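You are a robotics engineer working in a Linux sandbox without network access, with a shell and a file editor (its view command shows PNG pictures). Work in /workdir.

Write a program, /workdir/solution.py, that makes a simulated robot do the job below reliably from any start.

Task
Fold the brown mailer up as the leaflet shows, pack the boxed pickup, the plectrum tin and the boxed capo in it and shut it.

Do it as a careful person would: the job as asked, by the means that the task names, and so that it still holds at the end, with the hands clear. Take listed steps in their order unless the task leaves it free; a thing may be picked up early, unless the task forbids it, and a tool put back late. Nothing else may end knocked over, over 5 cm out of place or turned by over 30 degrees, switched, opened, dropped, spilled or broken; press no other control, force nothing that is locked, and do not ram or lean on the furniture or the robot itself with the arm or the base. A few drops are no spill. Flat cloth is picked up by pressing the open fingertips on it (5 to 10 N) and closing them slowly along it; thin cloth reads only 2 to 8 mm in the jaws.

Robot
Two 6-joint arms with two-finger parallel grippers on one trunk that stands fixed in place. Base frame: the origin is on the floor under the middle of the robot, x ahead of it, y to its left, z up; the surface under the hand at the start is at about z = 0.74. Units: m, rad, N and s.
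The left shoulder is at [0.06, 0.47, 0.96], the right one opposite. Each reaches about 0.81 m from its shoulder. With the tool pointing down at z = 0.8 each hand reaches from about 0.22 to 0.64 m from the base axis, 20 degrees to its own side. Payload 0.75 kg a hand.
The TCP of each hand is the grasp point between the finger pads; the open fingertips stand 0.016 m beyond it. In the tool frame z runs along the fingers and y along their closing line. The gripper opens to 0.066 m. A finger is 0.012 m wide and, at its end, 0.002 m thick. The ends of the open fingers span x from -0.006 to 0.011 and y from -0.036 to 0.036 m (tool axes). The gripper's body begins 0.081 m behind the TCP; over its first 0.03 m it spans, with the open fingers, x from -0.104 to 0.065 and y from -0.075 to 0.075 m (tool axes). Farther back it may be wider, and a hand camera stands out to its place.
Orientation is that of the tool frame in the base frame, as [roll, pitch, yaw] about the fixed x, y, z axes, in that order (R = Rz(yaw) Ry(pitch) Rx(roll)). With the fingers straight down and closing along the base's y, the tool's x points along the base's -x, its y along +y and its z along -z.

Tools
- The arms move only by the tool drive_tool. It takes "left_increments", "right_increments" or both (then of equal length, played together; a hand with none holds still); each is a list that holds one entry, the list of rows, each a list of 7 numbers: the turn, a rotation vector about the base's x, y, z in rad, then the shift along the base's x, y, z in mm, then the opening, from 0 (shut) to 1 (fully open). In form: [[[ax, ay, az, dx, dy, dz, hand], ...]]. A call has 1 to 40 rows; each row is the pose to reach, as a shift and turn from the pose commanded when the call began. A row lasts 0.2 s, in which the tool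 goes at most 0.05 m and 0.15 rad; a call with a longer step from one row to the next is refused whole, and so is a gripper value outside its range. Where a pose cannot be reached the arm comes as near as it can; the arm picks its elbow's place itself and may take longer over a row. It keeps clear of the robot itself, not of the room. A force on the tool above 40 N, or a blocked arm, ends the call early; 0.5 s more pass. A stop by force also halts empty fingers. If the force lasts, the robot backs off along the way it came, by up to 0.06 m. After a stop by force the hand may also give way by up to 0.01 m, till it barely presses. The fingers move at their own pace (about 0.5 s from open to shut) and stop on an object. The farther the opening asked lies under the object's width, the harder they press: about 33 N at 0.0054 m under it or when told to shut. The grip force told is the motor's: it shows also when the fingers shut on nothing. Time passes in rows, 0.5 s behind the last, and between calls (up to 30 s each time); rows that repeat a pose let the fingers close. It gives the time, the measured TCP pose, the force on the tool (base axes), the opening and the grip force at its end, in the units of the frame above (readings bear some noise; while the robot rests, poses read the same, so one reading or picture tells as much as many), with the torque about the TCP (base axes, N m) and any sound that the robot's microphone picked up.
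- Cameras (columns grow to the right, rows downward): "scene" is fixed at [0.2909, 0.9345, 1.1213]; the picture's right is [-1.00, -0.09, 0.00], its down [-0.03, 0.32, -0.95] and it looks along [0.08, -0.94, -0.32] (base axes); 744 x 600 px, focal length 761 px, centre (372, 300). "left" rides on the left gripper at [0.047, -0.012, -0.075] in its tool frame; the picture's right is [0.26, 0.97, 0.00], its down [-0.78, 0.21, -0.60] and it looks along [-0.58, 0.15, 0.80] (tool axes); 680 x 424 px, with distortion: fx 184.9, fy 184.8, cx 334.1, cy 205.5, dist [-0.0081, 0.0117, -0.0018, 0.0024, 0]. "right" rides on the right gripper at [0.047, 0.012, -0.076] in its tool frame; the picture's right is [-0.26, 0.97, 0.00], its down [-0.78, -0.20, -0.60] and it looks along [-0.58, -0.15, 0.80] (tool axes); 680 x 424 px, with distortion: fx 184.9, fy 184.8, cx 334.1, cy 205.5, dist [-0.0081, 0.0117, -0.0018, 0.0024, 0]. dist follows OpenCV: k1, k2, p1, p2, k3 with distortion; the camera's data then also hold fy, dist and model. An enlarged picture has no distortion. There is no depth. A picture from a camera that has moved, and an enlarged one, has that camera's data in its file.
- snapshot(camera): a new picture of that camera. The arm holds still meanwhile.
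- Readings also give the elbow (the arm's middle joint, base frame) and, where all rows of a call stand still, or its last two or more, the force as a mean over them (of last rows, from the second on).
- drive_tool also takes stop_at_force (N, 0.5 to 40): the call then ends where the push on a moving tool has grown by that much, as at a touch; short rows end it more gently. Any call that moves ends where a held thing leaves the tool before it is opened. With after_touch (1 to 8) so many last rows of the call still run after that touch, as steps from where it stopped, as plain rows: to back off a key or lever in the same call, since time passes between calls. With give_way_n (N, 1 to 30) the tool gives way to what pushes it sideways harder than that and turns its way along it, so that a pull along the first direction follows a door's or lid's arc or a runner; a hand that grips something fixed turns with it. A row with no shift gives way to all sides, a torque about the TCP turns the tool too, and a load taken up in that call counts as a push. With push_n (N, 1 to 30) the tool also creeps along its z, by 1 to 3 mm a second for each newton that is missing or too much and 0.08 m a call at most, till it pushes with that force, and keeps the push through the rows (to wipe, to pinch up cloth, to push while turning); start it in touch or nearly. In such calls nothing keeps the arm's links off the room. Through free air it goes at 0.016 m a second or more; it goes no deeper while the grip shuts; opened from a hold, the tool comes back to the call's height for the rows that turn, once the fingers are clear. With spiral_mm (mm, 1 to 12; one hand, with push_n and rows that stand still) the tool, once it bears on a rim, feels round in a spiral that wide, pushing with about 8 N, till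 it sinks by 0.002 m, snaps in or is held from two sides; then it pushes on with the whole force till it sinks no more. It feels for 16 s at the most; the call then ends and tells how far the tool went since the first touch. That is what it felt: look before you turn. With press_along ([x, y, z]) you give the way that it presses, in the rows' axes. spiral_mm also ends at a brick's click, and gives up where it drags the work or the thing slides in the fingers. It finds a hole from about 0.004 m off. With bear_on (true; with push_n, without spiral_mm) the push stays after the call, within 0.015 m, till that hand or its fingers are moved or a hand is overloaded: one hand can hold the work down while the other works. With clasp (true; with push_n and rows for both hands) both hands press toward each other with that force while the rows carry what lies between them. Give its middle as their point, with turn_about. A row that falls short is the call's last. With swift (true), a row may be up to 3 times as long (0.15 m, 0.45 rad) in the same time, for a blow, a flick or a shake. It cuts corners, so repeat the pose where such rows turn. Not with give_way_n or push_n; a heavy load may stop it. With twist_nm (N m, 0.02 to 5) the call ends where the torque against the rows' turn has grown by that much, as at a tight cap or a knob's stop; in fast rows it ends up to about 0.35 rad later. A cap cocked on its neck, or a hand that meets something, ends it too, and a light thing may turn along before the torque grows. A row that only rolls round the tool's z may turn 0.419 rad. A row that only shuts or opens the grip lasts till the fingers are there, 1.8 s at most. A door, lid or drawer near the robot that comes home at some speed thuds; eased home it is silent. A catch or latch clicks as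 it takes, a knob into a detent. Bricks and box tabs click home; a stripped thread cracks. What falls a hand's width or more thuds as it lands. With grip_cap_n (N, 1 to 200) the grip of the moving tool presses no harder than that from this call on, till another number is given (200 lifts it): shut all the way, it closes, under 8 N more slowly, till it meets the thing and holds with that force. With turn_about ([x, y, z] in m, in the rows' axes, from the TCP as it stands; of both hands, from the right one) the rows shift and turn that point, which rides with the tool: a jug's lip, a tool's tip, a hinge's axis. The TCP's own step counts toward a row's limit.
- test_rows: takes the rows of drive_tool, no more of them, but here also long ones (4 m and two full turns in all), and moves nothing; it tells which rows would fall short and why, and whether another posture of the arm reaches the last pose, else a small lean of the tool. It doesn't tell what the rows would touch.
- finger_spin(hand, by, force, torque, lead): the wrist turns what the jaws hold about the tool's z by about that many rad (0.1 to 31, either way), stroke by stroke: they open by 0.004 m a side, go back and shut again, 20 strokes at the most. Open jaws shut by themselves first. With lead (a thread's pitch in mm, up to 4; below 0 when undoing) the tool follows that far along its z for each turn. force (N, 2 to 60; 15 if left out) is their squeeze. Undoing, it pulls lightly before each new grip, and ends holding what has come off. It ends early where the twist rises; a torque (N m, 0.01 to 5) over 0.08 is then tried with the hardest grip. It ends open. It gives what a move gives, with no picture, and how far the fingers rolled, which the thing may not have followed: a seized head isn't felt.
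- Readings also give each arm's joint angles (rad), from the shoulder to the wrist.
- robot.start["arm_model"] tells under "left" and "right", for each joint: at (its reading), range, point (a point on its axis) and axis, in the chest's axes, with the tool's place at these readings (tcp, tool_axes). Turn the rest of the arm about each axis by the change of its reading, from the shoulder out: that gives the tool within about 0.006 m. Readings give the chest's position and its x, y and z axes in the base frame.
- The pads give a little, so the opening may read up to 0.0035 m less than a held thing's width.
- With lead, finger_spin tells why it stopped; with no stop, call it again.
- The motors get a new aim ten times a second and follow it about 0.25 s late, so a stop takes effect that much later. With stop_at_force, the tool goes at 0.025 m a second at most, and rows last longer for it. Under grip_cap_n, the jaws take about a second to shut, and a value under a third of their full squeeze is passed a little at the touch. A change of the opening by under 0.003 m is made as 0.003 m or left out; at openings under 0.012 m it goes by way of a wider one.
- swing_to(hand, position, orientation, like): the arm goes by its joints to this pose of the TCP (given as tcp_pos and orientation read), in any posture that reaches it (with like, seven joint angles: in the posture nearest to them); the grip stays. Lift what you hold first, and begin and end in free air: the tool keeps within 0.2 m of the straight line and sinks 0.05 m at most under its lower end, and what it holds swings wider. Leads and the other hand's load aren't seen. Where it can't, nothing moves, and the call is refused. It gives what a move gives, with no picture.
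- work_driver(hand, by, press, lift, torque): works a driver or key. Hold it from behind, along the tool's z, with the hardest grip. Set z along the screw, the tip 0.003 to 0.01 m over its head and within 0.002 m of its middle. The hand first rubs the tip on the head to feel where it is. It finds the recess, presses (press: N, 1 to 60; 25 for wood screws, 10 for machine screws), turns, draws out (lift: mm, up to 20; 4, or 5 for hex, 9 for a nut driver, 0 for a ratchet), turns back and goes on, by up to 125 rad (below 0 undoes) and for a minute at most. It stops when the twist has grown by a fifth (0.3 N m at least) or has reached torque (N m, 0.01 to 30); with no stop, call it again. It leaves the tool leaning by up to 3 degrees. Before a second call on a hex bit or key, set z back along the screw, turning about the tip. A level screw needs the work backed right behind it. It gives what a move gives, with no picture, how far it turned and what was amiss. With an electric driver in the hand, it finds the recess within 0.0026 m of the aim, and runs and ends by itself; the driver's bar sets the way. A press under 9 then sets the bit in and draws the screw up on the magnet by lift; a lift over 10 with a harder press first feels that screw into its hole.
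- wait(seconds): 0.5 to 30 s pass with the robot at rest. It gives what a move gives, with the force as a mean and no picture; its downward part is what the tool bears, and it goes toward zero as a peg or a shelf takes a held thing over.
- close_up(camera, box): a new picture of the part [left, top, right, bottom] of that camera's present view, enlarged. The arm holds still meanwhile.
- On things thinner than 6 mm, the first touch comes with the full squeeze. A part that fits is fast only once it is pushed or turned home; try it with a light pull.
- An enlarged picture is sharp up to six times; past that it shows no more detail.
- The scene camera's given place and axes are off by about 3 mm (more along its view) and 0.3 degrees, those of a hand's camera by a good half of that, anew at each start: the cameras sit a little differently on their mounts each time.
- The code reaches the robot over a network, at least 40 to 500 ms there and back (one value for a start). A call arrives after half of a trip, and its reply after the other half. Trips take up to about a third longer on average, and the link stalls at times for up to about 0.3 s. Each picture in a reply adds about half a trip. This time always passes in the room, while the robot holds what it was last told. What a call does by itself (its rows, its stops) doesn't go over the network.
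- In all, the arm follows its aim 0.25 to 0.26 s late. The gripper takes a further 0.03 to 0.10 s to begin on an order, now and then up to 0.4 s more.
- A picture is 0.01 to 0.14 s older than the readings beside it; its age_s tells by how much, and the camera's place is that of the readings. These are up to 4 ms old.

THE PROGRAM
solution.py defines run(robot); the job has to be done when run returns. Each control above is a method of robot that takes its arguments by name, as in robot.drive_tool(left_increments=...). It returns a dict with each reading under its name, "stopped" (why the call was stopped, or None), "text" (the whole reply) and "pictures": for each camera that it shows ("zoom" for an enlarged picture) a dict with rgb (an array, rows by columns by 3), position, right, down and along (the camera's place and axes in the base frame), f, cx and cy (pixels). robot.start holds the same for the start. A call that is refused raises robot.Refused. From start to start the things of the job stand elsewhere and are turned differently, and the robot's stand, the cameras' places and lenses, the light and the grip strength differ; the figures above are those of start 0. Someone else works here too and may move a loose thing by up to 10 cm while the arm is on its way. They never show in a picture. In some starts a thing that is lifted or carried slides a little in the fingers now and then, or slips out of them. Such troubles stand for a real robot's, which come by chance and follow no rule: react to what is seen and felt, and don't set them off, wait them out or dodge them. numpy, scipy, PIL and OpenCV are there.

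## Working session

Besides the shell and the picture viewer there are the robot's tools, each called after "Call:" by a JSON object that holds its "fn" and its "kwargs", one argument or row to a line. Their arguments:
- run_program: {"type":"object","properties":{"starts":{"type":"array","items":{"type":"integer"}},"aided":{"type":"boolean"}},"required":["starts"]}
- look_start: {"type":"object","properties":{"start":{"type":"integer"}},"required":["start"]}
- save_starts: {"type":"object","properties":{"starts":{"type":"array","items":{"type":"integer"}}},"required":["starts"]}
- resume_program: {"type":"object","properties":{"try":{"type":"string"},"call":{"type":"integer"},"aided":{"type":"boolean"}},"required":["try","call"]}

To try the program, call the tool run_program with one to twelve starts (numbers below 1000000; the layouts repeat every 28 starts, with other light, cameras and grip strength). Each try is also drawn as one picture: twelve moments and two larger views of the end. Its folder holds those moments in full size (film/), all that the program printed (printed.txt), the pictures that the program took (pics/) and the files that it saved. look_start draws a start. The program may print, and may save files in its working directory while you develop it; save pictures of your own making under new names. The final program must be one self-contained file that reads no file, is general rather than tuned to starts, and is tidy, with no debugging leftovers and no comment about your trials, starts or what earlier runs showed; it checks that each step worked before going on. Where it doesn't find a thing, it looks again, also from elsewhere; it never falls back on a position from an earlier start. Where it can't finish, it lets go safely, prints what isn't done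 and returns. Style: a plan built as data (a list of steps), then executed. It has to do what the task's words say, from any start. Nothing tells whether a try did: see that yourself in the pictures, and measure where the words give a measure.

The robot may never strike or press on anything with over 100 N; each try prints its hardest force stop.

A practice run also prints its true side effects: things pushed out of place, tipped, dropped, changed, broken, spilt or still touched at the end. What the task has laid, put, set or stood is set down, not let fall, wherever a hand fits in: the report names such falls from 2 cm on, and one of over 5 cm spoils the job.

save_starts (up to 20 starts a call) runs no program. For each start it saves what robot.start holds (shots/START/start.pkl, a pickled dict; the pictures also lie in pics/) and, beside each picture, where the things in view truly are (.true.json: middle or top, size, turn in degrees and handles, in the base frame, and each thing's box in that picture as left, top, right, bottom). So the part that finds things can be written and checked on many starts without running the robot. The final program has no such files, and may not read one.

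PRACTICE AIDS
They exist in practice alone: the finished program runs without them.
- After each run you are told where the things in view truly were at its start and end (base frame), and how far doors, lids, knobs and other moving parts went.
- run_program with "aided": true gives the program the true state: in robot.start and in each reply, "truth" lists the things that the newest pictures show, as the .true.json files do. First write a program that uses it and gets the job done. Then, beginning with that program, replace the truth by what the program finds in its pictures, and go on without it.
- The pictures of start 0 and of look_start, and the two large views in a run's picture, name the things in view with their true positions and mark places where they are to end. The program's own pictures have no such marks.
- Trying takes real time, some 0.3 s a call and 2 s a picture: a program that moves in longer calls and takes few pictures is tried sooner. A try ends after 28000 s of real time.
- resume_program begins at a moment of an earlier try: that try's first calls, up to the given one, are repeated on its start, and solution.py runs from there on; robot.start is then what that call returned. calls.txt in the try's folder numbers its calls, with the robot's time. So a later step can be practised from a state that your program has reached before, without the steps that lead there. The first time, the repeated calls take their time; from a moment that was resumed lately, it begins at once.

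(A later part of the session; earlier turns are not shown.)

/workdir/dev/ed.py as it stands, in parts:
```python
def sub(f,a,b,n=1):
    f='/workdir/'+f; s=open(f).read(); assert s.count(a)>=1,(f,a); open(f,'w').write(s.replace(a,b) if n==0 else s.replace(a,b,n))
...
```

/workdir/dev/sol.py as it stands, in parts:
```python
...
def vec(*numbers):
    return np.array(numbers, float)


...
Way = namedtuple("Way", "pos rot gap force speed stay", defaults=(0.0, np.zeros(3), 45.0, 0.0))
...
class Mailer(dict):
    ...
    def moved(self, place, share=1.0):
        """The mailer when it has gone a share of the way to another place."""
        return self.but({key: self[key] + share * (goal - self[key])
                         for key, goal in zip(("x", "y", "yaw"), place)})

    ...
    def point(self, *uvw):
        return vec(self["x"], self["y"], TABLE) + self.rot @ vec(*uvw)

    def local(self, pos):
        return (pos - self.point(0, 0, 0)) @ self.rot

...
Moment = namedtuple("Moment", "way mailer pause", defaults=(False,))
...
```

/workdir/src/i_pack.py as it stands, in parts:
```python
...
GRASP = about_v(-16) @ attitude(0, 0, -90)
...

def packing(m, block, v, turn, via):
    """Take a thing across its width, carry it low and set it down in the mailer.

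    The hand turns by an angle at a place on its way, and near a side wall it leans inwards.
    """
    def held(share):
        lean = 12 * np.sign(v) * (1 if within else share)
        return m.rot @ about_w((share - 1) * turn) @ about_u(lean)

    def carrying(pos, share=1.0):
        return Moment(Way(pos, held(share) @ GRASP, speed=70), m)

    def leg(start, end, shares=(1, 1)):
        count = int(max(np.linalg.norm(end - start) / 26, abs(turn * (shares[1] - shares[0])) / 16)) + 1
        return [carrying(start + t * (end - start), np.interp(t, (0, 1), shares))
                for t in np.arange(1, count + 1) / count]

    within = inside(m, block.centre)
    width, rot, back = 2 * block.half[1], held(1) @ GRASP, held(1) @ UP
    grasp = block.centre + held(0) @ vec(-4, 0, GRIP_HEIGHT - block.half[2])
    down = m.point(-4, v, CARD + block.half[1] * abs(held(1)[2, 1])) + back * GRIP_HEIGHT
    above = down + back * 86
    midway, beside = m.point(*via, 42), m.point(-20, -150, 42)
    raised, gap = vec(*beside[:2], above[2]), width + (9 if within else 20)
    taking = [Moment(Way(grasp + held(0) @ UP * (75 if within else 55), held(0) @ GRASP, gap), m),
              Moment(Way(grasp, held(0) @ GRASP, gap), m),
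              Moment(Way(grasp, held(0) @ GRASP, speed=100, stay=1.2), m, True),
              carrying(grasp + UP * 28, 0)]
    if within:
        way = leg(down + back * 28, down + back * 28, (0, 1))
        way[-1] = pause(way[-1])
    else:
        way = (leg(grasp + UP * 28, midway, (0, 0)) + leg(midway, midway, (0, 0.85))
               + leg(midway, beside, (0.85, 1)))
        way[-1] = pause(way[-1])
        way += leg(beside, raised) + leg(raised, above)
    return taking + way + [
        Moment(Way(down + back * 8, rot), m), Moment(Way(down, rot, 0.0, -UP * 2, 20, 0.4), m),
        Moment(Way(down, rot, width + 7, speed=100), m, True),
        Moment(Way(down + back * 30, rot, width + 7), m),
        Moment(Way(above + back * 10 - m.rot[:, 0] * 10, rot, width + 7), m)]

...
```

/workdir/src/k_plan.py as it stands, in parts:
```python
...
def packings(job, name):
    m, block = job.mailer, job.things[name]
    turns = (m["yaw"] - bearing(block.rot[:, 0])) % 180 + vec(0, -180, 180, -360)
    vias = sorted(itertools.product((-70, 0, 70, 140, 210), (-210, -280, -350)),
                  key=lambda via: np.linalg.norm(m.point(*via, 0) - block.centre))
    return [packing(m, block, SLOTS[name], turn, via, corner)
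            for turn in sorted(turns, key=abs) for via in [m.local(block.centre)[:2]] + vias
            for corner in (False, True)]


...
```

```bash
cd /workdir && cat src/f_job.py src/e_goods.py
```

```text
# ------------------------------------------------------------------ moving and looking

class Job:
    """The robot, and what it knows of the things on the table."""

    def __init__(self, robot):
        self.robot, self.rig = robot, Rig(robot)
        self.arms = self.rig.arms
        self.cameras = {name: View(robot.start["pictures"][name], arm)
                        for name, arm in self.arms.items()}
        self.random = np.random.default_rng(1)
        self.mailer, self.last_seen, self.doubtful = None, None, ()
        self.things, self.way_back = {}, []
        self.holding = dict.fromkeys(SIDES)
        self.calibrated, self.cramped, self.board_home = False, False, None
        self.clicks, self.locked, self.packed, self.doubted = Counter(), set(), set(), set()

    def standing(self, name):
        arm = self.arms[name]
        return balls(arm, arm.goal, arm.way.gap)

    def parked(self, name):
        return balls(self.arms[name], PARKED, JAWS)

    def room(self, name):
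        blocks = FURNITURE + list(self.things.values())
        for error in (0, -16, 16)[:3 if self.doubtful else 1] if self.mailer else ():
            blocks += panel_blocks(self.mailer.but(
                {crease: self.mailer[crease] + error for crease in self.doubtful}))
        return Room(self.arms[name], self.arms[OTHER[name]], blocks)

    def travel(self, name, q, gap=JAWS, rest=2):
        arm = self.arms[name]
        if arm.goal[4] * q[4] < 0:
            self.travel(name, REARED[np.sign(arm.goal[4])], arm.way.gap, rest=0)
            self.rig.swing(name, REARED[np.sign(q[4])])
        route = self.room(name).route(arm.goal, q, max(gap, arm.way.gap))
        arm.bias = np.zeros(6)
        self.rig.play({name: arm.jointwise(route, gap)}, rest)
        if np.abs(arm.goal - arm.joints).max() > 0.1:
            self.rig.swing(name, q)

    def park(self, name):
        if np.abs(self.arms[name].goal - PARKED).max() > 0.01:
            self.travel(name, PARKED, rest=0)

    def snap(self, name):
        other = self.arms[OTHER[name]]
        return View(self.robot.snapshot(camera=name)["pictures"][name], self.arms[name],
                    balls(other, other.joints, other.gap))

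    def view_from(self, name, q):
        self.travel(name, q, rest=3)
        return self.snap(name)

    def viewpoints(self, name, targets, distances, scatter, count):
        """Free postures in which a hand's camera faces one of some targets."""
        arm, room, found = self.arms[name], self.room(name), []
        for _ in range(count * 25):
            azimuth, closing = self.random.uniform(0, 360, 2)
            rot = attitude(azimuth, self.random.uniform(0, 50), closing)
            eye = (self.random.choice(targets) + self.random.normal(0, scatter, 3) * vec(1, 1, 0)
                   - rot[:, 2] * self.random.uniform(*distances))
            q = arm.solve(Way(eye + rot @ (TIP - self.cameras[name].mount[0]), rot))
            if (q is not None and q[4] > 0.4 and abs(q[3]) < 1.7 and abs(q[5]) < 2.2
                    and 0.5 < q[2] < 2.45 and room.clearance(q, JAWS) > 40):
                found.append(q)
                if len(found) == count:
                    break
        return found

    def overview(self, name, x, y):
        return name, self.arms[name].solve(Way(vec(x, y, 990), attitude(90 * SIDES[name], 20, 90)))

    def glances(self, creases, count):
        """Postures of the free hands that together tell most about the mailer and some creases."""
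        m, options = self.mailer, []
        targets = [m.point(0, 0, 30)] + [m.on(name, *PANELS[name].outline.mean(axis=0))
                                         for name in creases]
        wanted = {"x": 1.0, "y": 1.0, "yaw": 0.5, **dict.fromkeys(creases, 1.0)}
        for name in [name for name in SIDES if not self.holding[name]]:
            hidden = self.standing(OTHER[name]) if self.holding[OTHER[name]] else ()
            options += [(name, q, self.cameras[name].imagined(q, hidden).tells(m, wanted))
                        for q in self.viewpoints(name, targets, (170, 300), 30, 36)]
        chosen, known = [], np.eye(len(wanted)) / 200
        while options and len(chosen) < count:
            name, q, told = options.pop(int(np.argmin(
                [np.trace(np.linalg.inv(known + told)) for _, _, told in options])))
            options = [option for option in options
                       if option[0] != name or np.abs(option[1] - q).max() > 0.5]
            chosen.append((name, q))
            known = known + told
        return chosen

    def look_round(self, glances):
        """Views from some postures, by one hand after the other; both end parked."""
        views = []
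        for name in sorted(SIDES, key=lambda name: -np.abs(self.arms[name].goal - PARKED).max()):
            if not self.holding[name]:
                views += [self.view_from(name, q) for hand, q in glances if hand == name]
                self.park(name)
        return views

    def loose(self):
        """The creases whose angles can change and be seen."""
        held = ["front", "back"] if self.locked else []
        held += [f"{side} {part}" for side in self.locked
                 for part in ("front ear", "back ear", "outer", "inner")]
        held += [side + " front ear" for side in SIDES if self.holding[side] == "front wall"]
        return [crease for crease in CREASES if crease not in held and "top" not in crease]

    def guesses(self, creases):
        """States to start from: what is expected, what was last seen, and what springs open."""
        m = self.mailer
        guesses = [m, self.last_seen.moved(m.place)]
        for side in SIDES:
            if side + " outer" in creases and m[side + " outer"] > 30:
                guesses += [m.but({side + " outer": outer, side + " top": 0.6 * inner,
                                   side + " inner": inner}) for outer, inner in ((48, 70), (0, 0))]
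        return guesses

    def inspect(self, *creases):
        """Look at the mailer, to learn its place and the angles of some creases."""
        views, loose = [], self.loose()
        self.doubtful = wanted = doubts = [crease for crease in creases if crease in loose]
        guesses = self.guesses(wanted)
        for count in (3, 2, 3):
            views += self.look_round(self.glances(doubts, count))
            self.mailer, doubts = interpret(views, guesses, wanted, loose)
            if agreement(views, self.mailer) < 0.55:
                self.doubtful = wanted = doubts = loose
            elif not doubts or len(views) > 3:
                break
            guesses = [self.mailer] + guesses
        if agreement(views, self.mailer) < 0.4:
            raise Failed("the mailer does not look as it should")
        self.doubtful, self.last_seen = (), self.mailer

    def confirm(self, view):
        """Make sure that the mailer has not been moved while a hand was on its way."""
        if (not any(self.holding.values()) and view.edges(self.mailer).worth.sum() > 25
                and agreement([view], self.mailer) < 0.13):
            raise Failed("the mailer is no longer where it was")

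    def look_at(self, name, points, distances):
        """Two views by one hand that show as many as can be of some points, from steeply above."""
        def shown(q):
            view = self.cameras[name].imagined(q)
            sight = points - view.pose()[0]
            open_to_view = cast(self.mailer.frames(), view.pose()[0], sight)[1] > 0.97
            return view.sample(view.free, view.project(points)[None])[0] * open_to_view * units(sight)[:, 2] ** 2

        options = [(q, shown(q)) for q in self.viewpoints(name, [points.mean(axis=0)], distances, 35, 60)]
        glances, need = [], np.ones(len(points))
        while options and len(glances) < 2:
            q, seen = max(options, key=lambda option: option[1] @ need)
            options = [option for option in options if np.abs(option[0] - q).max() > 0.5]
            glances.append((name, q))
            need = need * (1 - 0.7 * seen)
        return self.look_round(glances)

    def floor(self, place):
        """The height above the table of what a thing at some place would rest on."""
        board = self.things.get("board")
        if board and np.all(np.abs((place - board.centre) @ board.rot)[:2] < board.half[:2]):
            return 2 * board.half[2]
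        return CARD if inside(self.mailer, place) else 0.0

    def locate(self, names, *expected):
        """Find things: among some points, or else all over the table and in the mailer."""
        def area(xs, ys):
            return np.array([(x, y, TABLE) for x in np.linspace(*xs, 6) for y in np.linspace(*ys, 6)])

        searches = [("right", points, (210, 300)) for points in expected] + [
            ("right", area((230, 560), (-400, -60)), (280, 380)),
            ("right", interior(self.mailer), (210, 300)),
            ("right", area((230, 620), (-500, -200)), (240, 340)),
            ("left", area((230, 600), (-50, 350)), (280, 380))]
        for search in searches:
            views = self.look_at(*search)
            for name in names if views else ():
                block, score = find_thing(views, name, (lambda _: 0.0) if name == "board" else self.floor)
                if score > 0.58:
                    self.things[name] = block
                    names = [other for other in names if other != name]
            if not names:
                return
        raise Failed(f"the {names[0]} is not in view")


def inside(mailer, place):
    return np.all(np.abs(mailer.local(place)[:2]) < (55, 85))


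def interior(mailer):
    return np.array([mailer.point(u, v, 20) for u in (-48, 0, 48) for v in (-70, -25, 25, 70)])


def survey(job):
    """Find the flat blank, and learn from views of it where both hands truly are."""
    arms, views, score = list(job.arms.values()), [], 0
    for arm in arms:
        arm.offset = np.zeros(6)
        job.rig.swing(arm.name, PARKED)
    for name, x, y in (("left", 300, 200), ("left", 420, 280), ("right", 330, -60)):
        if score < 0.45:
            views += job.look_round([job.overview(name, x, y)])
            blank, score = find_blank(views)
    if score < 0.45:
        raise Failed("the mailer is not in view")
    job.mailer = blank
    job.mailer = fit(views, job.mailer, PLACE, (24, 18, 14, 10, 7, 5), arms)
    for name, side in SIDES.items():
        options = [q for q in job.viewpoints(name, [job.mailer.point(40, 40 * side - 20, 0)],
                                             (180, 280), 50, 90)
                   if job.cameras[name].imagined(q).edges(job.mailer).outline.sum() > 170]
        taken = [max(options, key=lambda q: job.arms[name].tip(q)[0][2])]
        while len(taken) < 8:
            taken.append(max(options, key=lambda q: min(
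                np.linalg.norm((q - other) * vec(2, 2, 2, 1.3, 1.3, 0.6)) for other in taken)))
        while taken:
            q = taken.pop(0)
            views.append(job.view_from(name, q))
            job.arms[name].camera_shift = camera_shift([v for v in views if v.arm.name == name])
            job.mailer = fit(views, job.mailer, PLACE, (24, 16, 10, 6, 4, 3), arms)
            taken.sort(key=lambda other: np.abs(other - q).max())
        job.park(name)
    for arm in arms:
        arm.way = Way(*arm.tip(arm.goal), JAWS)
    if np.percentile([agreement([view], job.mailer) for view in views], 15) < 0.5:
        raise Failed("the views of the blank do not agree")
    job.calibrated, job.last_seen = True, job.mailer
# ------------------------------------------------------------------ seeing the goods

SIZES = {"board": vec(130, 240, 8), "pickup": vec(95, 42, 21), "tin": vec(58, 42, 16),
         "capo": vec(80, 30, 17)}
BOARD_RIM = 3.0


def marks(view, name):
    """Two images for a thing: how much each spot looks like its top, and like nothing else."""
    if name not in view.marks:
        r, g, b = np.moveaxis(view.rgb, 2, 0)
        colour = np.clip({"board": (g - r) / view.light / 0.33,
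                          "pickup": b - 2 * np.abs(r - b) - 2 * np.abs(r - g),
                          "tin": (r - g - np.abs(g - b)) / 0.4,
                          "capo": (g - b - np.abs(r - g)) / 0.3}[name], 0, 2)
        whole = cv2.morphologyEx(colour, cv2.MORPH_CLOSE, np.ones((7, 7)))
        telling = 3 * (whole - colour) / (whole + 0.3) if name == "pickup" else whole
        view.marks[name] = whole, np.minimum(telling, 1)
    return view.marks[name]


def moved_points(block, moves, points):
    """Where some points of a thing are after each of some moves (shift, turn) in its own axes."""
    turns = Rotation.from_rotvec(moves[:, 3:], degrees=True).as_matrix()
    return block.centre + (points @ turns.transpose(0, 2, 1) + moves[:, None, :3]) @ block.rot.T


def likeness(views, name, block, moves, width):
    """How well some views show a thing's top, after each of some moves."""
    half = block.half - vec(1, 1, 0) * BOARD_RIM * (name == "board")
    sides = [vec(1, 0, 0), vec(0, 1, 0), vec(-1, 0, 0), vec(0, -1, 0)]
    outward = np.repeat(sides, 9, axis=0)
    rim = (outward + UP + np.cross(UP, outward) * np.tile(np.linspace(-0.8, 0.8, 9), 4)[:, None]) * half
    points = moved_points(block, moves, np.concatenate(
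        [rim - outward * width, rim + outward * width, rim * vec(0.6, 0.45, 1)]))
    edges = seen = telling = 0
    for view in views:
        pixels, (whole, own) = view.project(points), marks(view, name)
        inner, outer, _ = np.split(view.sample(whole, pixels), 3, axis=1)
        free = np.prod(np.split(view.sample(view.free, pixels), 3, axis=1)[:2], axis=0)
        edges = edges + dots(np.tanh((inner - outer) / 0.3), free)
        telling = telling + np.split(view.sample(own * view.free, pixels), 3, axis=1)[2].sum(axis=1)
        seen = seen + free.sum(axis=1)
    return edges / (seen + 6) * np.minimum(telling / (seen + 1) / 0.25, 1)


def search(block, reach, rating):
    """Move a thing by about a reach till a rating of its moves is best; also tell that rating."""
    random = np.random.default_rng(0)
    for scale in (1, 0.6, 0.35, 0.2, 0.12, 0.07, 0.04):
        moves = random.normal(size=(500, 6)) * reach * scale
        moves[0] = 0
        scores = rating(block, moves, scale)
        move = moves[scores.argmax()]
        block = block._replace(centre=block.centre + block.rot @ move[:3],
                               rot=block.rot @ rot_exp(np.radians(move[3:])))
    return block, scores.max()


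def settle(views, name, block):
    """A thing that lies flat near a supposed place, as some views show it, and how well they do."""
    blur = max(0.9, *(1.7 * np.linalg.norm(view.pose()[0] - block.centre) / view.focus[0]
                      for view in views))
    return search(block, vec(8, 8, 0, 0, 0, 8),
                  lambda block, moves, scale: likeness(views, name, block, moves, blur + 4 * scale))


def recognise(view, block, earlier_view, earlier_block):
    """A thing in the jaws, told by the print on its top as it was seen earlier, and how well."""
    top = np.array([(x, y, 1) for x in np.linspace(-0.95, 0.95, 40)
                    for y in np.linspace(-0.8, 0.8, 14)]) * block.half

    def printed(view, block, moves):
        light = np.log(view.sample(view.light, view.project(moved_points(block, moves, top))) + 0.02)
        surround = uniform_filter(light.reshape(-1, 40, 14), (1, 7, 5)).reshape(light.shape)
        return units(np.tanh((light - surround) * 4))

    pattern = printed(earlier_view, earlier_block, np.zeros((1, 6)))[0]
    return search(block, vec(7, 1, 3, 0, 3, 1),
                  lambda block, moves, _: printed(view, block, moves) @ pattern)


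def find_thing(views, name, floor):
    """A thing as some views show it best, and how well; floor gives the height under a place."""
    half, pixels = SIZES[name] / 2, [view.project(TABLE_GRID + UP * (SIZES[name][2] + 4)) for view in views]
    seen = [view.sample(view.free, where) for view, where in zip(views, pixels)]
    evidence = sum(view.sample(marks(view, name)[1], where) * free
                   for view, where, free in zip(views, pixels, seen)) / (sum(seen) + 0.01)
    scores, yaws = match(evidence * WORKTOP, lambda at: np.all(np.abs(at) < half[:2], axis=-1),
                         range(0, 180, 10), 3)
    found = []
    while len(found) < 14 and all(score < 0.8 for _, score in found):
        cell = np.unravel_index(scores.argmax(), scores.shape)
        place = TABLE_GRID[cell]
        block = Block(about_w(yaws[cell]), place + UP * (floor(place) + half[2]), half)
        found.append(settle(views, name, block))
        scores[np.linalg.norm(TABLE_GRID - place, axis=-1) < 25] = -1
    return max(found, key=lambda option: option[1])
```

```bash
cd /workdir && cat src/g_stroke.py src/d_room.py; cat dev/feas3.py
```

```text
# ------------------------------------------------------------------ strokes

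# One moment of a stroke: the hand's way point, the mailer as it should then be, and whether
# the stroke pauses there for something else to happen.
Moment = namedtuple("Moment", "way mailer pause", defaults=(False,))
Choice = namedtuple("Choice", "score name stroke start swept")
HALF_ROLL = np.diag([-1.0, -1.0, 1.0])
SLACK = 6  # by so much the balls around an arm may overlap what they are kept from
STIFF = 335  # nearer than this to its shoulder, an arm is too stiff to press gently


def at(mailer, place, rot, gap=0.0, finger=0, force=(0, 0, 0)):
    """A moment with the fingertips, or that of one finger, at a place; all in the mailer's axes."""
    rot = mailer.rot @ rot
    pos = mailer.point(*place) - rot[:, 1] * finger * gap / 2
    return Moment(Way(pos, rot, gap, mailer.rot @ vec(*force)), mailer)


def grip(mailer, panel, u, v, heading, gap=0.0, force=(0, 0, 0), back=0.0):
    """A moment with the jaws about a panel; the hand lies towards a heading on the flat blank."""
    axes = mailer.axes(panel)
    z = -axes @ vec(cosd(heading), sind(heading), 0)
    rot = np.stack([np.cross(axes[:, 2], z), axes[:, 2], z], axis=1)
    return Moment(Way(mailer.on(panel, u, v) - z * back, rot, gap, mailer.rot @ vec(*force)), mailer)


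def slowly(moments, speed=25.0):
    return [moment._replace(way=moment.way._replace(speed=speed)) for moment in moments]


def stay(moment, seconds=0.8):
    return moment._replace(way=moment.way._replace(stay=seconds))


def pause(moment):
    return moment._replace(pause=True)


def rate(arm, stroke, bent, others, around, spared):
    """A stroke with the room (mm) that an arm has all along it, or None if there is none."""
    postures = []
    for moment in stroke:
        q = arm.solve(moment.way, bent)
        if q is None or (postures and np.abs(q - postures[-1]).max() > 1.3):
            return None
        postures.append(q)
    postures, swept = np.array(postures), []
    worst = 120 * min((postures - arm.limits[0]).min(), (arm.limits[1] - postures).min(),
                      (postures[:, 2].min() - arm.crook - 0.13) * 0.6,
                      (np.abs(postures[:, 4]).min() - 0.2) * 0.6)
    for q, moment in zip(postures, stroke):
        spheres = balls(arm, q, moment.way.gap)
        panels = panel_blocks(moment.mailer)
        below = stack(FURNITURE[:1] + panels)
        worst = min(worst, from_blocks(spheres, around).min(), from_balls(spheres, others).min(),
                    from_blocks(spheres[2 * len(FINGER_BALLS):], below).min() + 3,
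                    *(from_blocks(spheres, stack([panels[NAMES.index(name)]])).min() - 6
                      for name in spared))
        if worst < -SLACK:
            return None
        swept.append(spheres)
    return Choice(worst, arm.name, stroke, postures[0], np.array(swept))


def choices(job, name, strokes, others=None, handled=(), spared=(), enough=14):
    """The strokes that an arm has room for, best first; earlier ones are preferred.

    It may come near the things that it handles; even its fingers keep off the spared panels.
    """
    others = job.standing(OTHER[name]) if others is None else others
    around = stack(FURNITURE[1:] + [job.things[key] for key in job.things if key not in handled])
    found = []
    for rank, stroke in enumerate(strokes):
        rolled = [moment._replace(way=moment.way._replace(rot=moment.way.rot @ HALF_ROLL))
                  for moment in stroke]
        for option, bent in itertools.product((stroke, rolled), (1, -1)):
            choice = rate(job.arms[name], option, bent, others, around, spared)
            if choice:
                twist = abs(choice.start[5]) / 3 + max(abs(choice.start[3]) - 2, 0) + 3 * (1 - bent)
                found.append(choice._replace(score=min(choice.score, 15) - 0.3 * rank - twist))
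        if found and max(choice.score for choice in found) > enough - 0.3 * rank:
            break
    return sorted(found, key=lambda choice: -choice.score)


def best_choice(job, name, strokes, **wishes):
    for choice in choices(job, name, strokes, **wishes):
        return choice
    raise Cramped(f"no room for the {name} hand")


def pairs(job, strokes, spared=()):
    """Strokes for both hands that leave them room when they pass each moment together, best first."""
    found = []
    for pair in itertools.product(*(
            choices(job, name, strokes[name], job.parked(OTHER[name]), (), spared, 99)[:12]
            for name in SIDES)):
        apart = min(from_balls(*spheres).min() for spheres in zip(pair[0].swept, pair[1].swept))
        if apart > -SLACK:
            found.append((min(apart, 15) + sum(choice.score for choice in pair), pair))
    return [pair for _, pair in sorted(found, key=lambda entry: -entry[0])]


def best_pair(job, *alternatives):
    for strokes in alternatives:
        for pair in pairs(job, strokes):
            return pair
    raise Cramped("no room for both hands")


def best_hold(job, name, options, tasks, spared):
    """The way of holding the mailer that leaves the other hand most room for its coming strokes."""
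    works = [choices(job, OTHER[name], strokes, job.parked(name), enough=99) for strokes in tasks]
    best = Choice(-99, *[None] * 4)
    for rank, option in enumerate(options if all(works) else []):
        for hold in choices(job, name, [option], spared=spared):
            score = min(hold.score + 6, 15)
            for task in works:
                apart = [from_balls(hold.swept[-1], np.concatenate(work.swept)).min()
                         for work in task]
                score = min(score, max(min(work.score + 6, room) if room > -SLACK else -99
                                       for work, room in zip(task, apart)))
            best = max(best, hold._replace(score=score - 0.03 * rank), key=lambda one: one.score)
        if best.score > 13:
            break
    if best.stroke is None:
        raise Cramped(f"no room for the {name} hand to hold the mailer")
    return best


class Stroke:
    """A chosen stroke under way; making one takes the hand to its first moment."""

    def __init__(self, job, choice):
        self.job, self.name, self.moments = job, choice.name, choice.stroke[1:]
        job.travel(choice.name, choice.start, choice.stroke[0].way.gap)
        job.rig.trim(choice.name)
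        self.view = job.snap(choice.name)
        job.confirm(self.view)

    def phase(self):
        """Take the moments up to the next pause."""
        end = next((i + 1 for i, moment in enumerate(self.moments) if moment.pause), None)
        phase, self.moments = self.moments[:end], self.moments[end:] if end else []
        return phase

    def shift(self, offset):
        self.moments = [moment._replace(way=moment.way._replace(pos=moment.way.pos + offset))
                        for moment in self.moments]

    def go(self):
        carry_on(self.job, self.name, self.phase())
        return self


def carry_on(job, name, moments):
    """Follow moments of a stroke; if the other hand holds the mailer, it braces against them."""
    other = job.arms[OTHER[name]]
    stations = {name: job.arms[name].cartesian([moment.way for moment in moments])}
    if other.way.force[2] < 0 and job.holding[other.name]:
        yielding = rot_z(other.goal[0])[:, 1]
        stations[other.name] = [
            (other.goal, other.way._replace(
                force=UP * other.way.force[2] - 0.75 * yielding * (yielding @ way.force)))
            for _, way in stations[name]]
    job.rig.play(stations)
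    job.mailer = moments[-1].mailer


def perform(job, name, strokes, **wishes):
    """Make the best of some strokes, up to its first pause."""
    return Stroke(job, best_choice(job, name, strokes, **wishes)).go()


def in_step(job, pair):
    """The hands make their strokes, passing each moment together; at a pause they catch up."""
    strokes = [Stroke(job, choice) for choice in pair]
    while strokes[0].moments:
        stations = {stroke.name: [] for stroke in strokes}
        for moments in zip(*[stroke.phase() for stroke in strokes]):
            legs = [(job.arms[name], [moment.way], part[-1] if part else None)
                    for (name, part), moment in zip(stations.items(), moments)]
            count = max(len(arm.cartesian(ways, start)) for arm, ways, start in legs)
            for arm, ways, start in legs:
                stations[arm.name] += arm.cartesian(ways, start, count)
        job.rig.play(stations)
        job.mailer = moments[0].mailer
        if moments[0].pause:
            catch_up(job, *SIDES)


def catch_up(job, *names):
    """Aim beyond the goal by as much as the soft arms have fallen short of it along the table."""
    stations = {}
    for arm in (job.arms[name] for name in names):
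        lag = (arm.way.pos - arm.tip()[0]) * vec(1, 1, 0)
        lag *= 12 / max(np.linalg.norm(lag), 12)
        stations[arm.name] = arm.cartesian([arm.way._replace(pos=arm.way.pos + lag)], least=5)
    job.rig.play(stations, rest=2)


def let_go(job, name):
    """Ease off, open jaws that are pinching, and draw the hand back along its fingers."""
    if job.holding[name]:
        arm = job.arms[name]
        way = arm.way._replace(force=np.zeros(3))
        wide = min(max(way.gap, 36.0, arm.gap + 8), JAWS)
        opened = way if job.holding[name] == "table" else way._replace(gap=wide)
        job.holding[name] = None
        for back in (-way.rot[:, 2] * 45, UP * 45, UP * 0):
            with suppress(Failed):
                job.rig.follow(name, way, opened, opened._replace(pos=way.pos + back), rest=0)
                break
    job.park(name)
# ------------------------------------------------------------------ keeping clear

PARKED = vec(0, -0.3, 1.3, 0, 1.9, 0)
REARED = {1: vec(0, -0.1, 1.9, 0, 0.8, 0), -1: vec(0, 0.1, 1.7, 0, -0.7, 0)}
Block = namedtuple("Block", "rot centre half")
FURNITURE = [Block(np.eye(3), vec(400, 0, TABLE - 100), vec(900, 1200, 100)),
             Block(np.eye(3), vec(-20, 0, 633), vec(200, 1200, 200)),
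             Block(rot_y(0.35), vec(780, 150, 830), vec(90, 380, 190))]

# Balls (x, y, z, radius; tool axes) that enclose the gripper's body and one finger when shut.
BODY_BALLS = np.array([(0, y, -90, 25) for y in (-60, -20, 20, 60)]
                      + [(48, 0, -84, 24), (-45, 0, -110, 24), (-89, 0, -117, 36),
                         (-8, 0, -130, 36), (-4, 0, -185, 42)], float)
FINGER_BALLS = np.array([(3, 1, 11, 5), (2, 4, 0, 8), (-4, 8, -14, 9), (7, 8, -14, 8),
                         (-10, 12, -32, 11), (8, 12, -32, 11), (-14, 16, -52, 14),
                         (13, 16, -52, 14), (-1, 16, -70, 17)], float)
PANEL_LOW = np.array([(*panel.outline.min(axis=0), -CARD / 2) for panel in PANELS.values()])
PANEL_HIGH = np.array([(*panel.outline.max(axis=0), CARD / 2) for panel in PANELS.values()])


def balls(arm, q, gap):
    """Rows (x, y, z, radius) of balls around the fingers (first), the hand and the arm."""
    pos, rot, _, points = arm.chain(q + arm.offset)
    finger = FINGER_BALLS + vec(0, gap / 2, 0, 0)
    hand = np.concatenate([finger, finger * vec(1, -1, 1, 1), BODY_BALLS])
    t = np.linspace(0, 1, 6)[:, None]
    links = [points[3] + t * (points[2] - points[3]), points[2] + t * (points[1] - points[2])]
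    return np.column_stack([np.concatenate([pos + hand[:, :3] @ rot.T] + links),
                            np.concatenate([hand[:, 3], np.full(12, 42.0)])])


def stack(blocks):
    return Block(*map(np.array, zip(*blocks)))


def from_blocks(spheres, blocks):
    """For each ball, its distance from the nearest of some stacked blocks."""
    local = np.abs((spheres[None, :, :3] - blocks.centre[:, None]) @ blocks.rot)
    return (np.linalg.norm(np.maximum(local - blocks.half[:, None], 0), axis=2).min(axis=0)
            - spheres[:, 3])


def from_balls(spheres, others):
    return (cdist(spheres[:, :3], others[:, :3]) - others[:, 3]).min(axis=1) - spheres[:, 3] - 10


def panel_blocks(mailer):
    rots, shifts = mailer.frames()
    centres = carry((rots, shifts), np.arange(len(NAMES)), (PANEL_LOW + PANEL_HIGH) / 2)
    return list(map(Block, rots, centres, (PANEL_HIGH - PANEL_LOW) / 2))


class Room:
    """What one arm has to keep clear of: blocks, and the other arm where it stands."""

    def __init__(self, arm, other, blocks):
        self.arm, self.blocks = arm, stack(blocks)
        self.other = balls(other, other.goal, other.way.gap)

    def clearance(self, q, gap):
        spheres = balls(self.arm, q, gap)
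        return min(from_blocks(spheres, self.blocks).min(), from_balls(spheres, self.other).min())

    def passable(self, a, b, gap, margin):
        """Whether the straight way from one posture to another keeps a margin all along."""
        length, t = np.abs(b - a) @ vec(650, 650, 520, 240, 240, 110) + 1, 0.0
        ends = [min(self.clearance(q, gap) - 2, margin) for q in (a, b)]
        while t < 1:
            needed = min(margin, ends[0] + t * length / 8, ends[1] + (1 - t) * length / 8)
            spare = self.clearance(a + t * (b - a), gap) - needed
            if spare < 0:
                return False
            t += max(spare, 12) / length
        return True

    def nearby(self, q, target, random):
        """A posture at random near another: with the hand drawn up and in, or towards a target."""
        if random.random() < 0.5:
            pos, rot = self.arm.tip(q)
            away = unit(self.arm.shoulder - pos) + UP * 0.7 - rot[:, 2] * 0.5
            step = random.normal(away, 0.7) * random.uniform(15, 90)
            return self.arm.solve(Way(pos + step, rot), np.sign(q[4]))
        step = random.normal(vec(0, -0.5, 0, 0, 0, 0), 1) * random.uniform(0.05, 0.35)
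        return np.clip(q + (target - q) * random.random() * 0.7 + step, *self.arm.limits)

    def route(self, start, goal, gap, margin=22):
        """Postures that lead from one posture to another."""
        if self.passable(start, goal, gap, margin):
            return [goal]
        random, trees = np.random.default_rng(0), ([[start]], [[goal]])
        for attempt in range(1500):
            grown, facing = trees[attempt % 2], trees[1 - attempt % 2]
            branch = grown[random.integers(len(grown)) if random.random() < 0.5 else 0]
            q = self.nearby(branch[-1], facing[0][0], random)
            if (q is None or q[4] * np.sign(goal[4]) < 0.25 or abs(q[0]) > 1.45
                    or self.clearance(q, gap) < min(margin, self.clearance(branch[-1], gap)) + 5
                    or not self.passable(branch[-1], q, gap, margin)):
                continue
            grown.append(branch + [q])
            for other in sorted(facing, key=lambda path: np.abs(path[-1] - q).sum())[:2]:
                if self.passable(q, other[-1], gap, margin):
                    path = grown[-1] + other[::-1]
                    return self.tightened(path[::-1] if attempt % 2 else path, gap, margin)[1:]
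        raise Failed(f"no free way for the {self.arm.name} arm")

    def tightened(self, path, gap, margin):
        """A path with its needless corners left out and the others drawn in."""
        for _ in range(3):
            for i in range(len(path) - 2, 0, -1):
                before, corner, after = path[i - 1:i + 2]
                if self.passable(before, after, gap, margin):
                    del path[i]
                    continue
                for share in (0.6, 0.3):
                    q = corner + share * ((before + after) / 2 - corner)
                    if (self.clearance(q, gap) > margin + 5 and self.passable(before, q, gap, margin)
                            and self.passable(q, after, gap, margin)):
                        path[i] = q
                        break
        return path
import sol,sys,io,contextlib; from sol import *
from multiprocessing import Pool
def one(s):
    job=fake(s); out=[]
    def experiment(job):
        if not board_is_clear(job): clear_board(job)
        m=job.mailer=flat_mailer(*PACKING_PLACE).but({'front':90,'back':90,**{f'{a} {b}':90 for a in SIDES for b in ('outer','top','inner','front ear','back ear')}})
        for name in SLOTS:
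            t=time.time(); C=choices(job,'right',packings(job,name),handled=[name,'board']); t=time.time()-t
            if C:
                c=C[0]; arm=job.arms['right']; st=arm.cartesian([k.way for k in c.stroke[1:]],(c.start,c.stroke[0].way)); B=stack(panel_blocks(m))
                far=min(from_blocks(balls(arm,q,w.gap),B).min() for q,w in st if m.local(w.pos)[1]<-140)
                out.append('%d/%d(%d)'%(c.score,far,len(C)))
            else: out.append('NONE')
            del job.things[name]
        out.append('%.0fs'%t)
    sol.experiment=experiment
    with contextlib.redirect_stdout(io.StringIO()) as f: dry(job)
    return '%d: %s %s'%(s,' '.join(out),'ERR' if 'Error' in f.getvalue() or 'Failed' in f.getvalue() else '')
if __name__=='__main__':
    with Pool(2) as P: print(' | '.join(P.map(one,range(28))))
```

```bash
cd /workdir && cat src/b_model.py | sed -n 40,101p; cat dev/ed.py; cat dev/x.py; cat dev/build.sh dev/all.sh dev/dry.sh; grep -n "WORKTOP\|TABLE_GRID" src/*.py
```

```text
                                        outline if s > 0 else mirrored(outline))
    return {name: Panel(parent, vec(*pivot, 0), vec(*axis, 0), np.array(outline, float))
            for name, (parent, pivot, axis, outline) in panels.items()}


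PANELS = make_panels()
NAMES = list(PANELS)
CREASES = NAMES[1:]


class Mailer(dict):
    """The mailer's place on the table (x, y, yaw) and the angle of each crease."""

    def but(self, changes):
        return Mailer({**self, **changes})

    def moved(self, place, share=1.0):
        """The mailer when it has gone a share of the way to another place."""
        return self.but({key: self[key] + share * (goal - self[key])
                         for key, goal in zip(("x", "y", "yaw"), place)})

    @property
    def place(self):
        return self["x"], self["y"], self["yaw"]

    @property
    def rot(self):
        return rot_z(np.radians(self["yaw"]))

    def point(self, *uvw):
        return vec(self["x"], self["y"], TABLE) + self.rot @ vec(*uvw)

    def local(self, pos):
        return (pos - self.point(0, 0, 0)) @ self.rot

    def frames(self):
        """For each panel, the rotation and shift that carry its flat outline to where it is."""
        frames = {"base": (self.rot, self.point(0, 0, CARD / 2))}
        for name in CREASES:
            panel = PANELS[name]
            rot, pos = frames[panel.parent]
            turned = rot @ rot_exp(panel.axis * np.radians(self[name]))
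            frames[name] = (turned, pos + (rot - turned) @ panel.pivot)
        return (np.array([frames[name][0] for name in NAMES]),
                np.array([frames[name][1] for name in NAMES]))

    def axes(self, name):
        return self.frames()[0][NAMES.index(name)]

    def raised(self):
        """The panels that do not lie on the table."""
        return [name for name in CREASES
                if self.on(name, *PANELS[name].outline.mean(axis=0))[2] > TABLE + 9]

    def on(self, name, u, v, height=0.0):
        """Where the point (u, v) of the flat blank is now, taken as part of a panel."""
        rots, shifts = self.frames()
        return rots[NAMES.index(name)] @ vec(u, v, height) + shifts[NAMES.index(name)]


def flat_mailer(x, y, yaw):
    return Mailer(dict.fromkeys(CREASES, 0.0), x=x, y=y, yaw=yaw)
def sub(f,a,b,n=1):
    f='/workdir/'+f; s=open(f).read(); assert s.count(a)>=1,(f,a); open(f,'w').write(s.replace(a,b) if n==0 else s.replace(a,b,n))
def between(f,a,b,new):
    f='/workdir/'+f; s=open(f).read(); i=s.index(a); j=s.index(b,i) if b else len(s); open(f,'w').write(s[:i]+new+s[j:])
def experiment(job):
    watched('seat_tabs', lambda side, c: [side + ' ' + k for k in ('outer', 'top', 'inner')] + ['front', 'back']); run_plan(job, limit=4)
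#!/bin/sh
# build.sh [experiment files...] : concatenate src + extras into solution.py
cd /workdir
python3 - "$@" <<'P'
import sys,glob
parts=[open(f).read().rstrip('\n') for f in sorted(glob.glob('src/*.py'))+sys.argv[1:]]
s='\n\n\n'.join(p.lstrip('\n') for p in parts)+'\n'
open('solution.py','w').write(s); open('dev/sol.py','w').write(s)
compile(s,'solution.py','exec')
P
python3 dev/names.py
#!/bin/sh
cd /workdir; sh dev/build.sh dev/hook.py dev/x.py; cd dev
one() { python3 -c "import sol; sol.dry(sol.fake($1))" > /tmp/dry_$1.txt 2>&1; }
for s in ${@:-$(seq 0 27)}; do echo $s; done | xargs -P 2 -I{} sh -c 'python3 -c "import sol; sol.dry(sol.fake({}))" > /tmp/dry_{}.txt 2>&1'
for s in ${@:-$(seq 0 27)}; do echo "$s: $(grep -E '^    0 (left|right)' /tmp/dry_$s.txt | awk '{printf "%s ", $3}') $(grep -E '^\*|no room|no free|cannot|Error' /tmp/dry_$s.txt | uniq | head -2 | tr '\n' ' ') $(tail -1 /tmp/dry_$s.txt)"; done
#!/bin/sh
# dry.sh [start]
cd /workdir; sh dev/build.sh dev/hook.py dev/x.py && cd dev && if [ -n "$1" ]; then python3 -c "import sol; sol.dry(sol.fake($1))"; else python3 -c "import sol; sol.dry()"; fi
src/c_vision.py:7:TABLE_GRID = np.stack(np.meshgrid(np.arange(-100, 900, 4.0), np.arange(-700, 760, 4.0), [TABLE],
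src/c_vision.py:9:WORKTOP = np.all((TABLE_GRID > (180, -560, 0)) & (TABLE_GRID < (700, 430, 999)), axis=-1)
src/c_vision.py:90:        pixels = self.project(TABLE_GRID[75:180, 85:280])
src/c_vision.py:363:    evidence = np.clip(sum(view.brown(TABLE_GRID) for view in views), -1, 1)
src/c_vision.py:364:    scores, yaws = match(evidence * (TABLE_GRID[..., 0] > 185), shape, range(-180, 180, 4), 15)
src/c_vision.py:365:    cell = np.unravel_index((scores * WORKTOP).argmax(), scores.shape)
src/c_vision.py:366:    return flat_mailer(*TABLE_GRID[cell][:2], yaws[cell]), scores[cell]
src/e_goods.py:85:    half, pixels = SIZES[name] / 2, [view.project(TABLE_GRID + UP * (SIZES[name][2] + 4)) for view in views]
src/e_goods.py:89:    scores, yaws = match(evidence * WORKTOP, lambda at: np.all(np.abs(at) < half[:2], axis=-1),
src/e_goods.py:94:        place = TABLE_GRID[cell]
src/e_goods.py:97:        scores[np.linalg.norm(TABLE_GRID - place, axis=-1) < 25] = -1
```

```bash
cd /workdir
cd dev && python3 - <<'P'
from ed import *
sub('src/i_pack.py','''def packing(m, block, v, turn, via):''','''def packing(m, block, v, turn, via, corner):''')
sub('src/i_pack.py','''    The hand turns by an angle at a place on its way, and near a side wall it leans inwards.
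''','''    The hand turns by an angle at a place on its way, then goes round a corner that keeps it wide
    of the lid's wing. Near a side wall it leans inwards.
''')
sub('src/i_pack.py','''    def carrying(pos, share=1.0):
        return Moment(Way(pos, held(share) @ GRASP, speed=70), m)
''','''    def carrying(pos, share=1.0):
        wary = m.moved(m.place - vec(10, 10, 0), m.local(pos)[1] < -155)
        return Moment(Way(pos, held(share) @ GRASP, speed=70), wary)
''')
sub('src/i_pack.py','''    midway, beside = m.point(*via, 42), m.point(-20, -150, 42)
''','''    midway, beside = m.point(*via, 42), m.point(-20, -150, 42)
    bend = m.point(via[0] + corner * (-20 - via[0]), via[1], 42)
''')
sub('src/i_pack.py','''               + leg(midway, beside, (0.85, 1)))''','''               + leg(midway, bend, (0.85, 0.85)) + leg(bend, beside, (0.85, 1)))''')
sub('src/k_plan.py','for corner in (False, True)]','for corner in (1, 0.4)]')
P
cd .. && sh dev/build.sh dev/hook.py dev/x.py && cd dev && time python3 feas3.py
```

```text
0: -19/19(12) 3/29(24) 2/29(40) 2s  | 1: 3/19(40) 1/34(28) 0/29(52) 2s  | 2: -7/15(26) -27/23(12) -6/12(26) 2s  | 3: -6/19(22) -27/23(12) -6/14(12) 2s  | 4: -19/19(12) -28/23(12) 3/12(28) 2s  | 5: -6/19(24) -10/9(12) -6/9(24) 2s  | 6: -5/12(18) -15/-5(12) -8/29(22) 2s  | 7: 4/19(40) 2/14(9) 3/15(20) 2s  | 8: -4/8(50) 1/38(28) 2/29(52) 3s  | 9: 0/19(50) 1/38(28) -4/8(52) 3s  | 10: -5/19(10) -11/9(16) -6/26(32) 3s  | 11: -28/19(11) -8/38(14) -6/29(28) 3s  | 12: 3/19(18) 2/10(9) 3/28(40) 2s  | 13: 3/15(50) 0/38(30) -15/29(16) 4s  | 14: 4/19(40) 3/34(20) -19/29(12) 3s  | 15: -5/19(15) -5/10(16) -10/9(13) 1s  | 16: 3/19(24) -8/34(12) -19/29(12) 2s  | 17: 3/19(40) 1/21(26) -2/29(52) 2s  | 18: -5/19(60) -4/38(26) -6/29(14) 1s  | 19: -6/19(28) -10/9(12) -6/11(24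) 2s  | 20: -5/19(12) -5/14(18) -6/29(32) 3s  | 21: -5/19(15) 2/38(27) 2/29(38) 2s  | 22: -5/19(15) -5/38(18) -10/29(13) 1s  | 23: 3/19(46) -3/5(22) 0/-2(22) 2s  | 24: 4/19(36) 3/26(26) -17/29(12) 2s  | 25: -15/19(13) 1/38(30) 0/10(52) 2s  | 26: -5/19(17) -7/24(18) -6/29(17) 1s  | 27: -26/19(11) -26/23(12) -7/13(14) 1s 
real	1m33.865s
user	2m49.237s
sys	0m0.447s
```

```bash
cd /workdir/dev && python3 - <<'P'
from ed import *
sub('src/g_stroke.py','''    found = []
    for rank, stroke in enumerate(strokes):
        rolled''','''    found, handicap = [], min(0.3, 8 / (len(strokes) + 1))
    for rank, stroke in enumerate(strokes):
        rolled''')
sub('src/g_stroke.py','''min(choice.score, 15) - 0.3 * rank - twist''','''min(choice.score, 15) - handicap * rank - twist''')
sub('src/g_stroke.py','''> enough - 0.3 * rank''','''> enough - handicap * rank''')
P
cd .. && sh dev/build.sh dev/hook.py dev/x.py && cd dev && time python3 feas3.py
```

```text
0: 0/19(12) 4/29(38) 2/29(54) 4s  | 1: 3/19(51) 3/34(42) 0/29(68) 3s  | 2: 1/15(37) -2/23(12) 1/12(40) 3s  | 3: 1/19(33) -2/23(12) 1/14(26) 2s  | 4: 0/19(12) -2/23(12) 3/12(40) 3s  | 5: 1/19(35) 1/9(24) 1/9(36) 3s  | 6: 2/12(29) -2/38(24) 0/29(34) 3s  | 7: 4/19(53) 3/14(25) 3/15(33) 3s  | 8: 0/19(61) 3/38(42) 2/29(68) 3s  | 9: 0/19(63) 3/38(42) -1/29(66) 3s  | 10: 2/19(23) 0/9(28) 1/26(48) 3s  | 11: -3/19(11) 1/38(26) 1/29(44) 3s  | 12: 3/19(29) 3/10(25) 3/28(52) 3s  | 13: 3/15(61) 3/38(44) 0/29(16) 4s  | 14: 4/19(53) 4/34(34) -1/29(12) 2s  | 15: 2/19(22) 2/10(16) 0/9(13) 1s  | 16: 3/19(36) 1/34(24) -1/29(12) 2s  | 17: 3/19(51) 3/21(42) 0/29(68) 3s  | 18: 1/16(60) 0/24(41) 1/29(14) 1s  | 19: 1/19(39) 1/9(24) 1/11(36) 2s  | 20: 2/19(12) 2/14(32) 1/29(48) 2s  | 21: 2/19(15) 3/38(36) 2/29(50) 2s  | 22: 1/19(25) 2/38(18) 0/29(26)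 2s  | 23: 3/19(59) 0/38(38) 0/-2(36) 3s  | 24: 4/19(50) 3/26(42) -1/29(12) 2s  | 25: 0/19(13) 3/38(44) 0/10(67) 3s  | 26: 2/19(30) 1/24(18) 1/29(17) 1s  | 27: -2/19(11) -2/23(12) 0/13(28) 2s 
real	1m50.357s
user	3m19.197s
sys	0m0.491s
```

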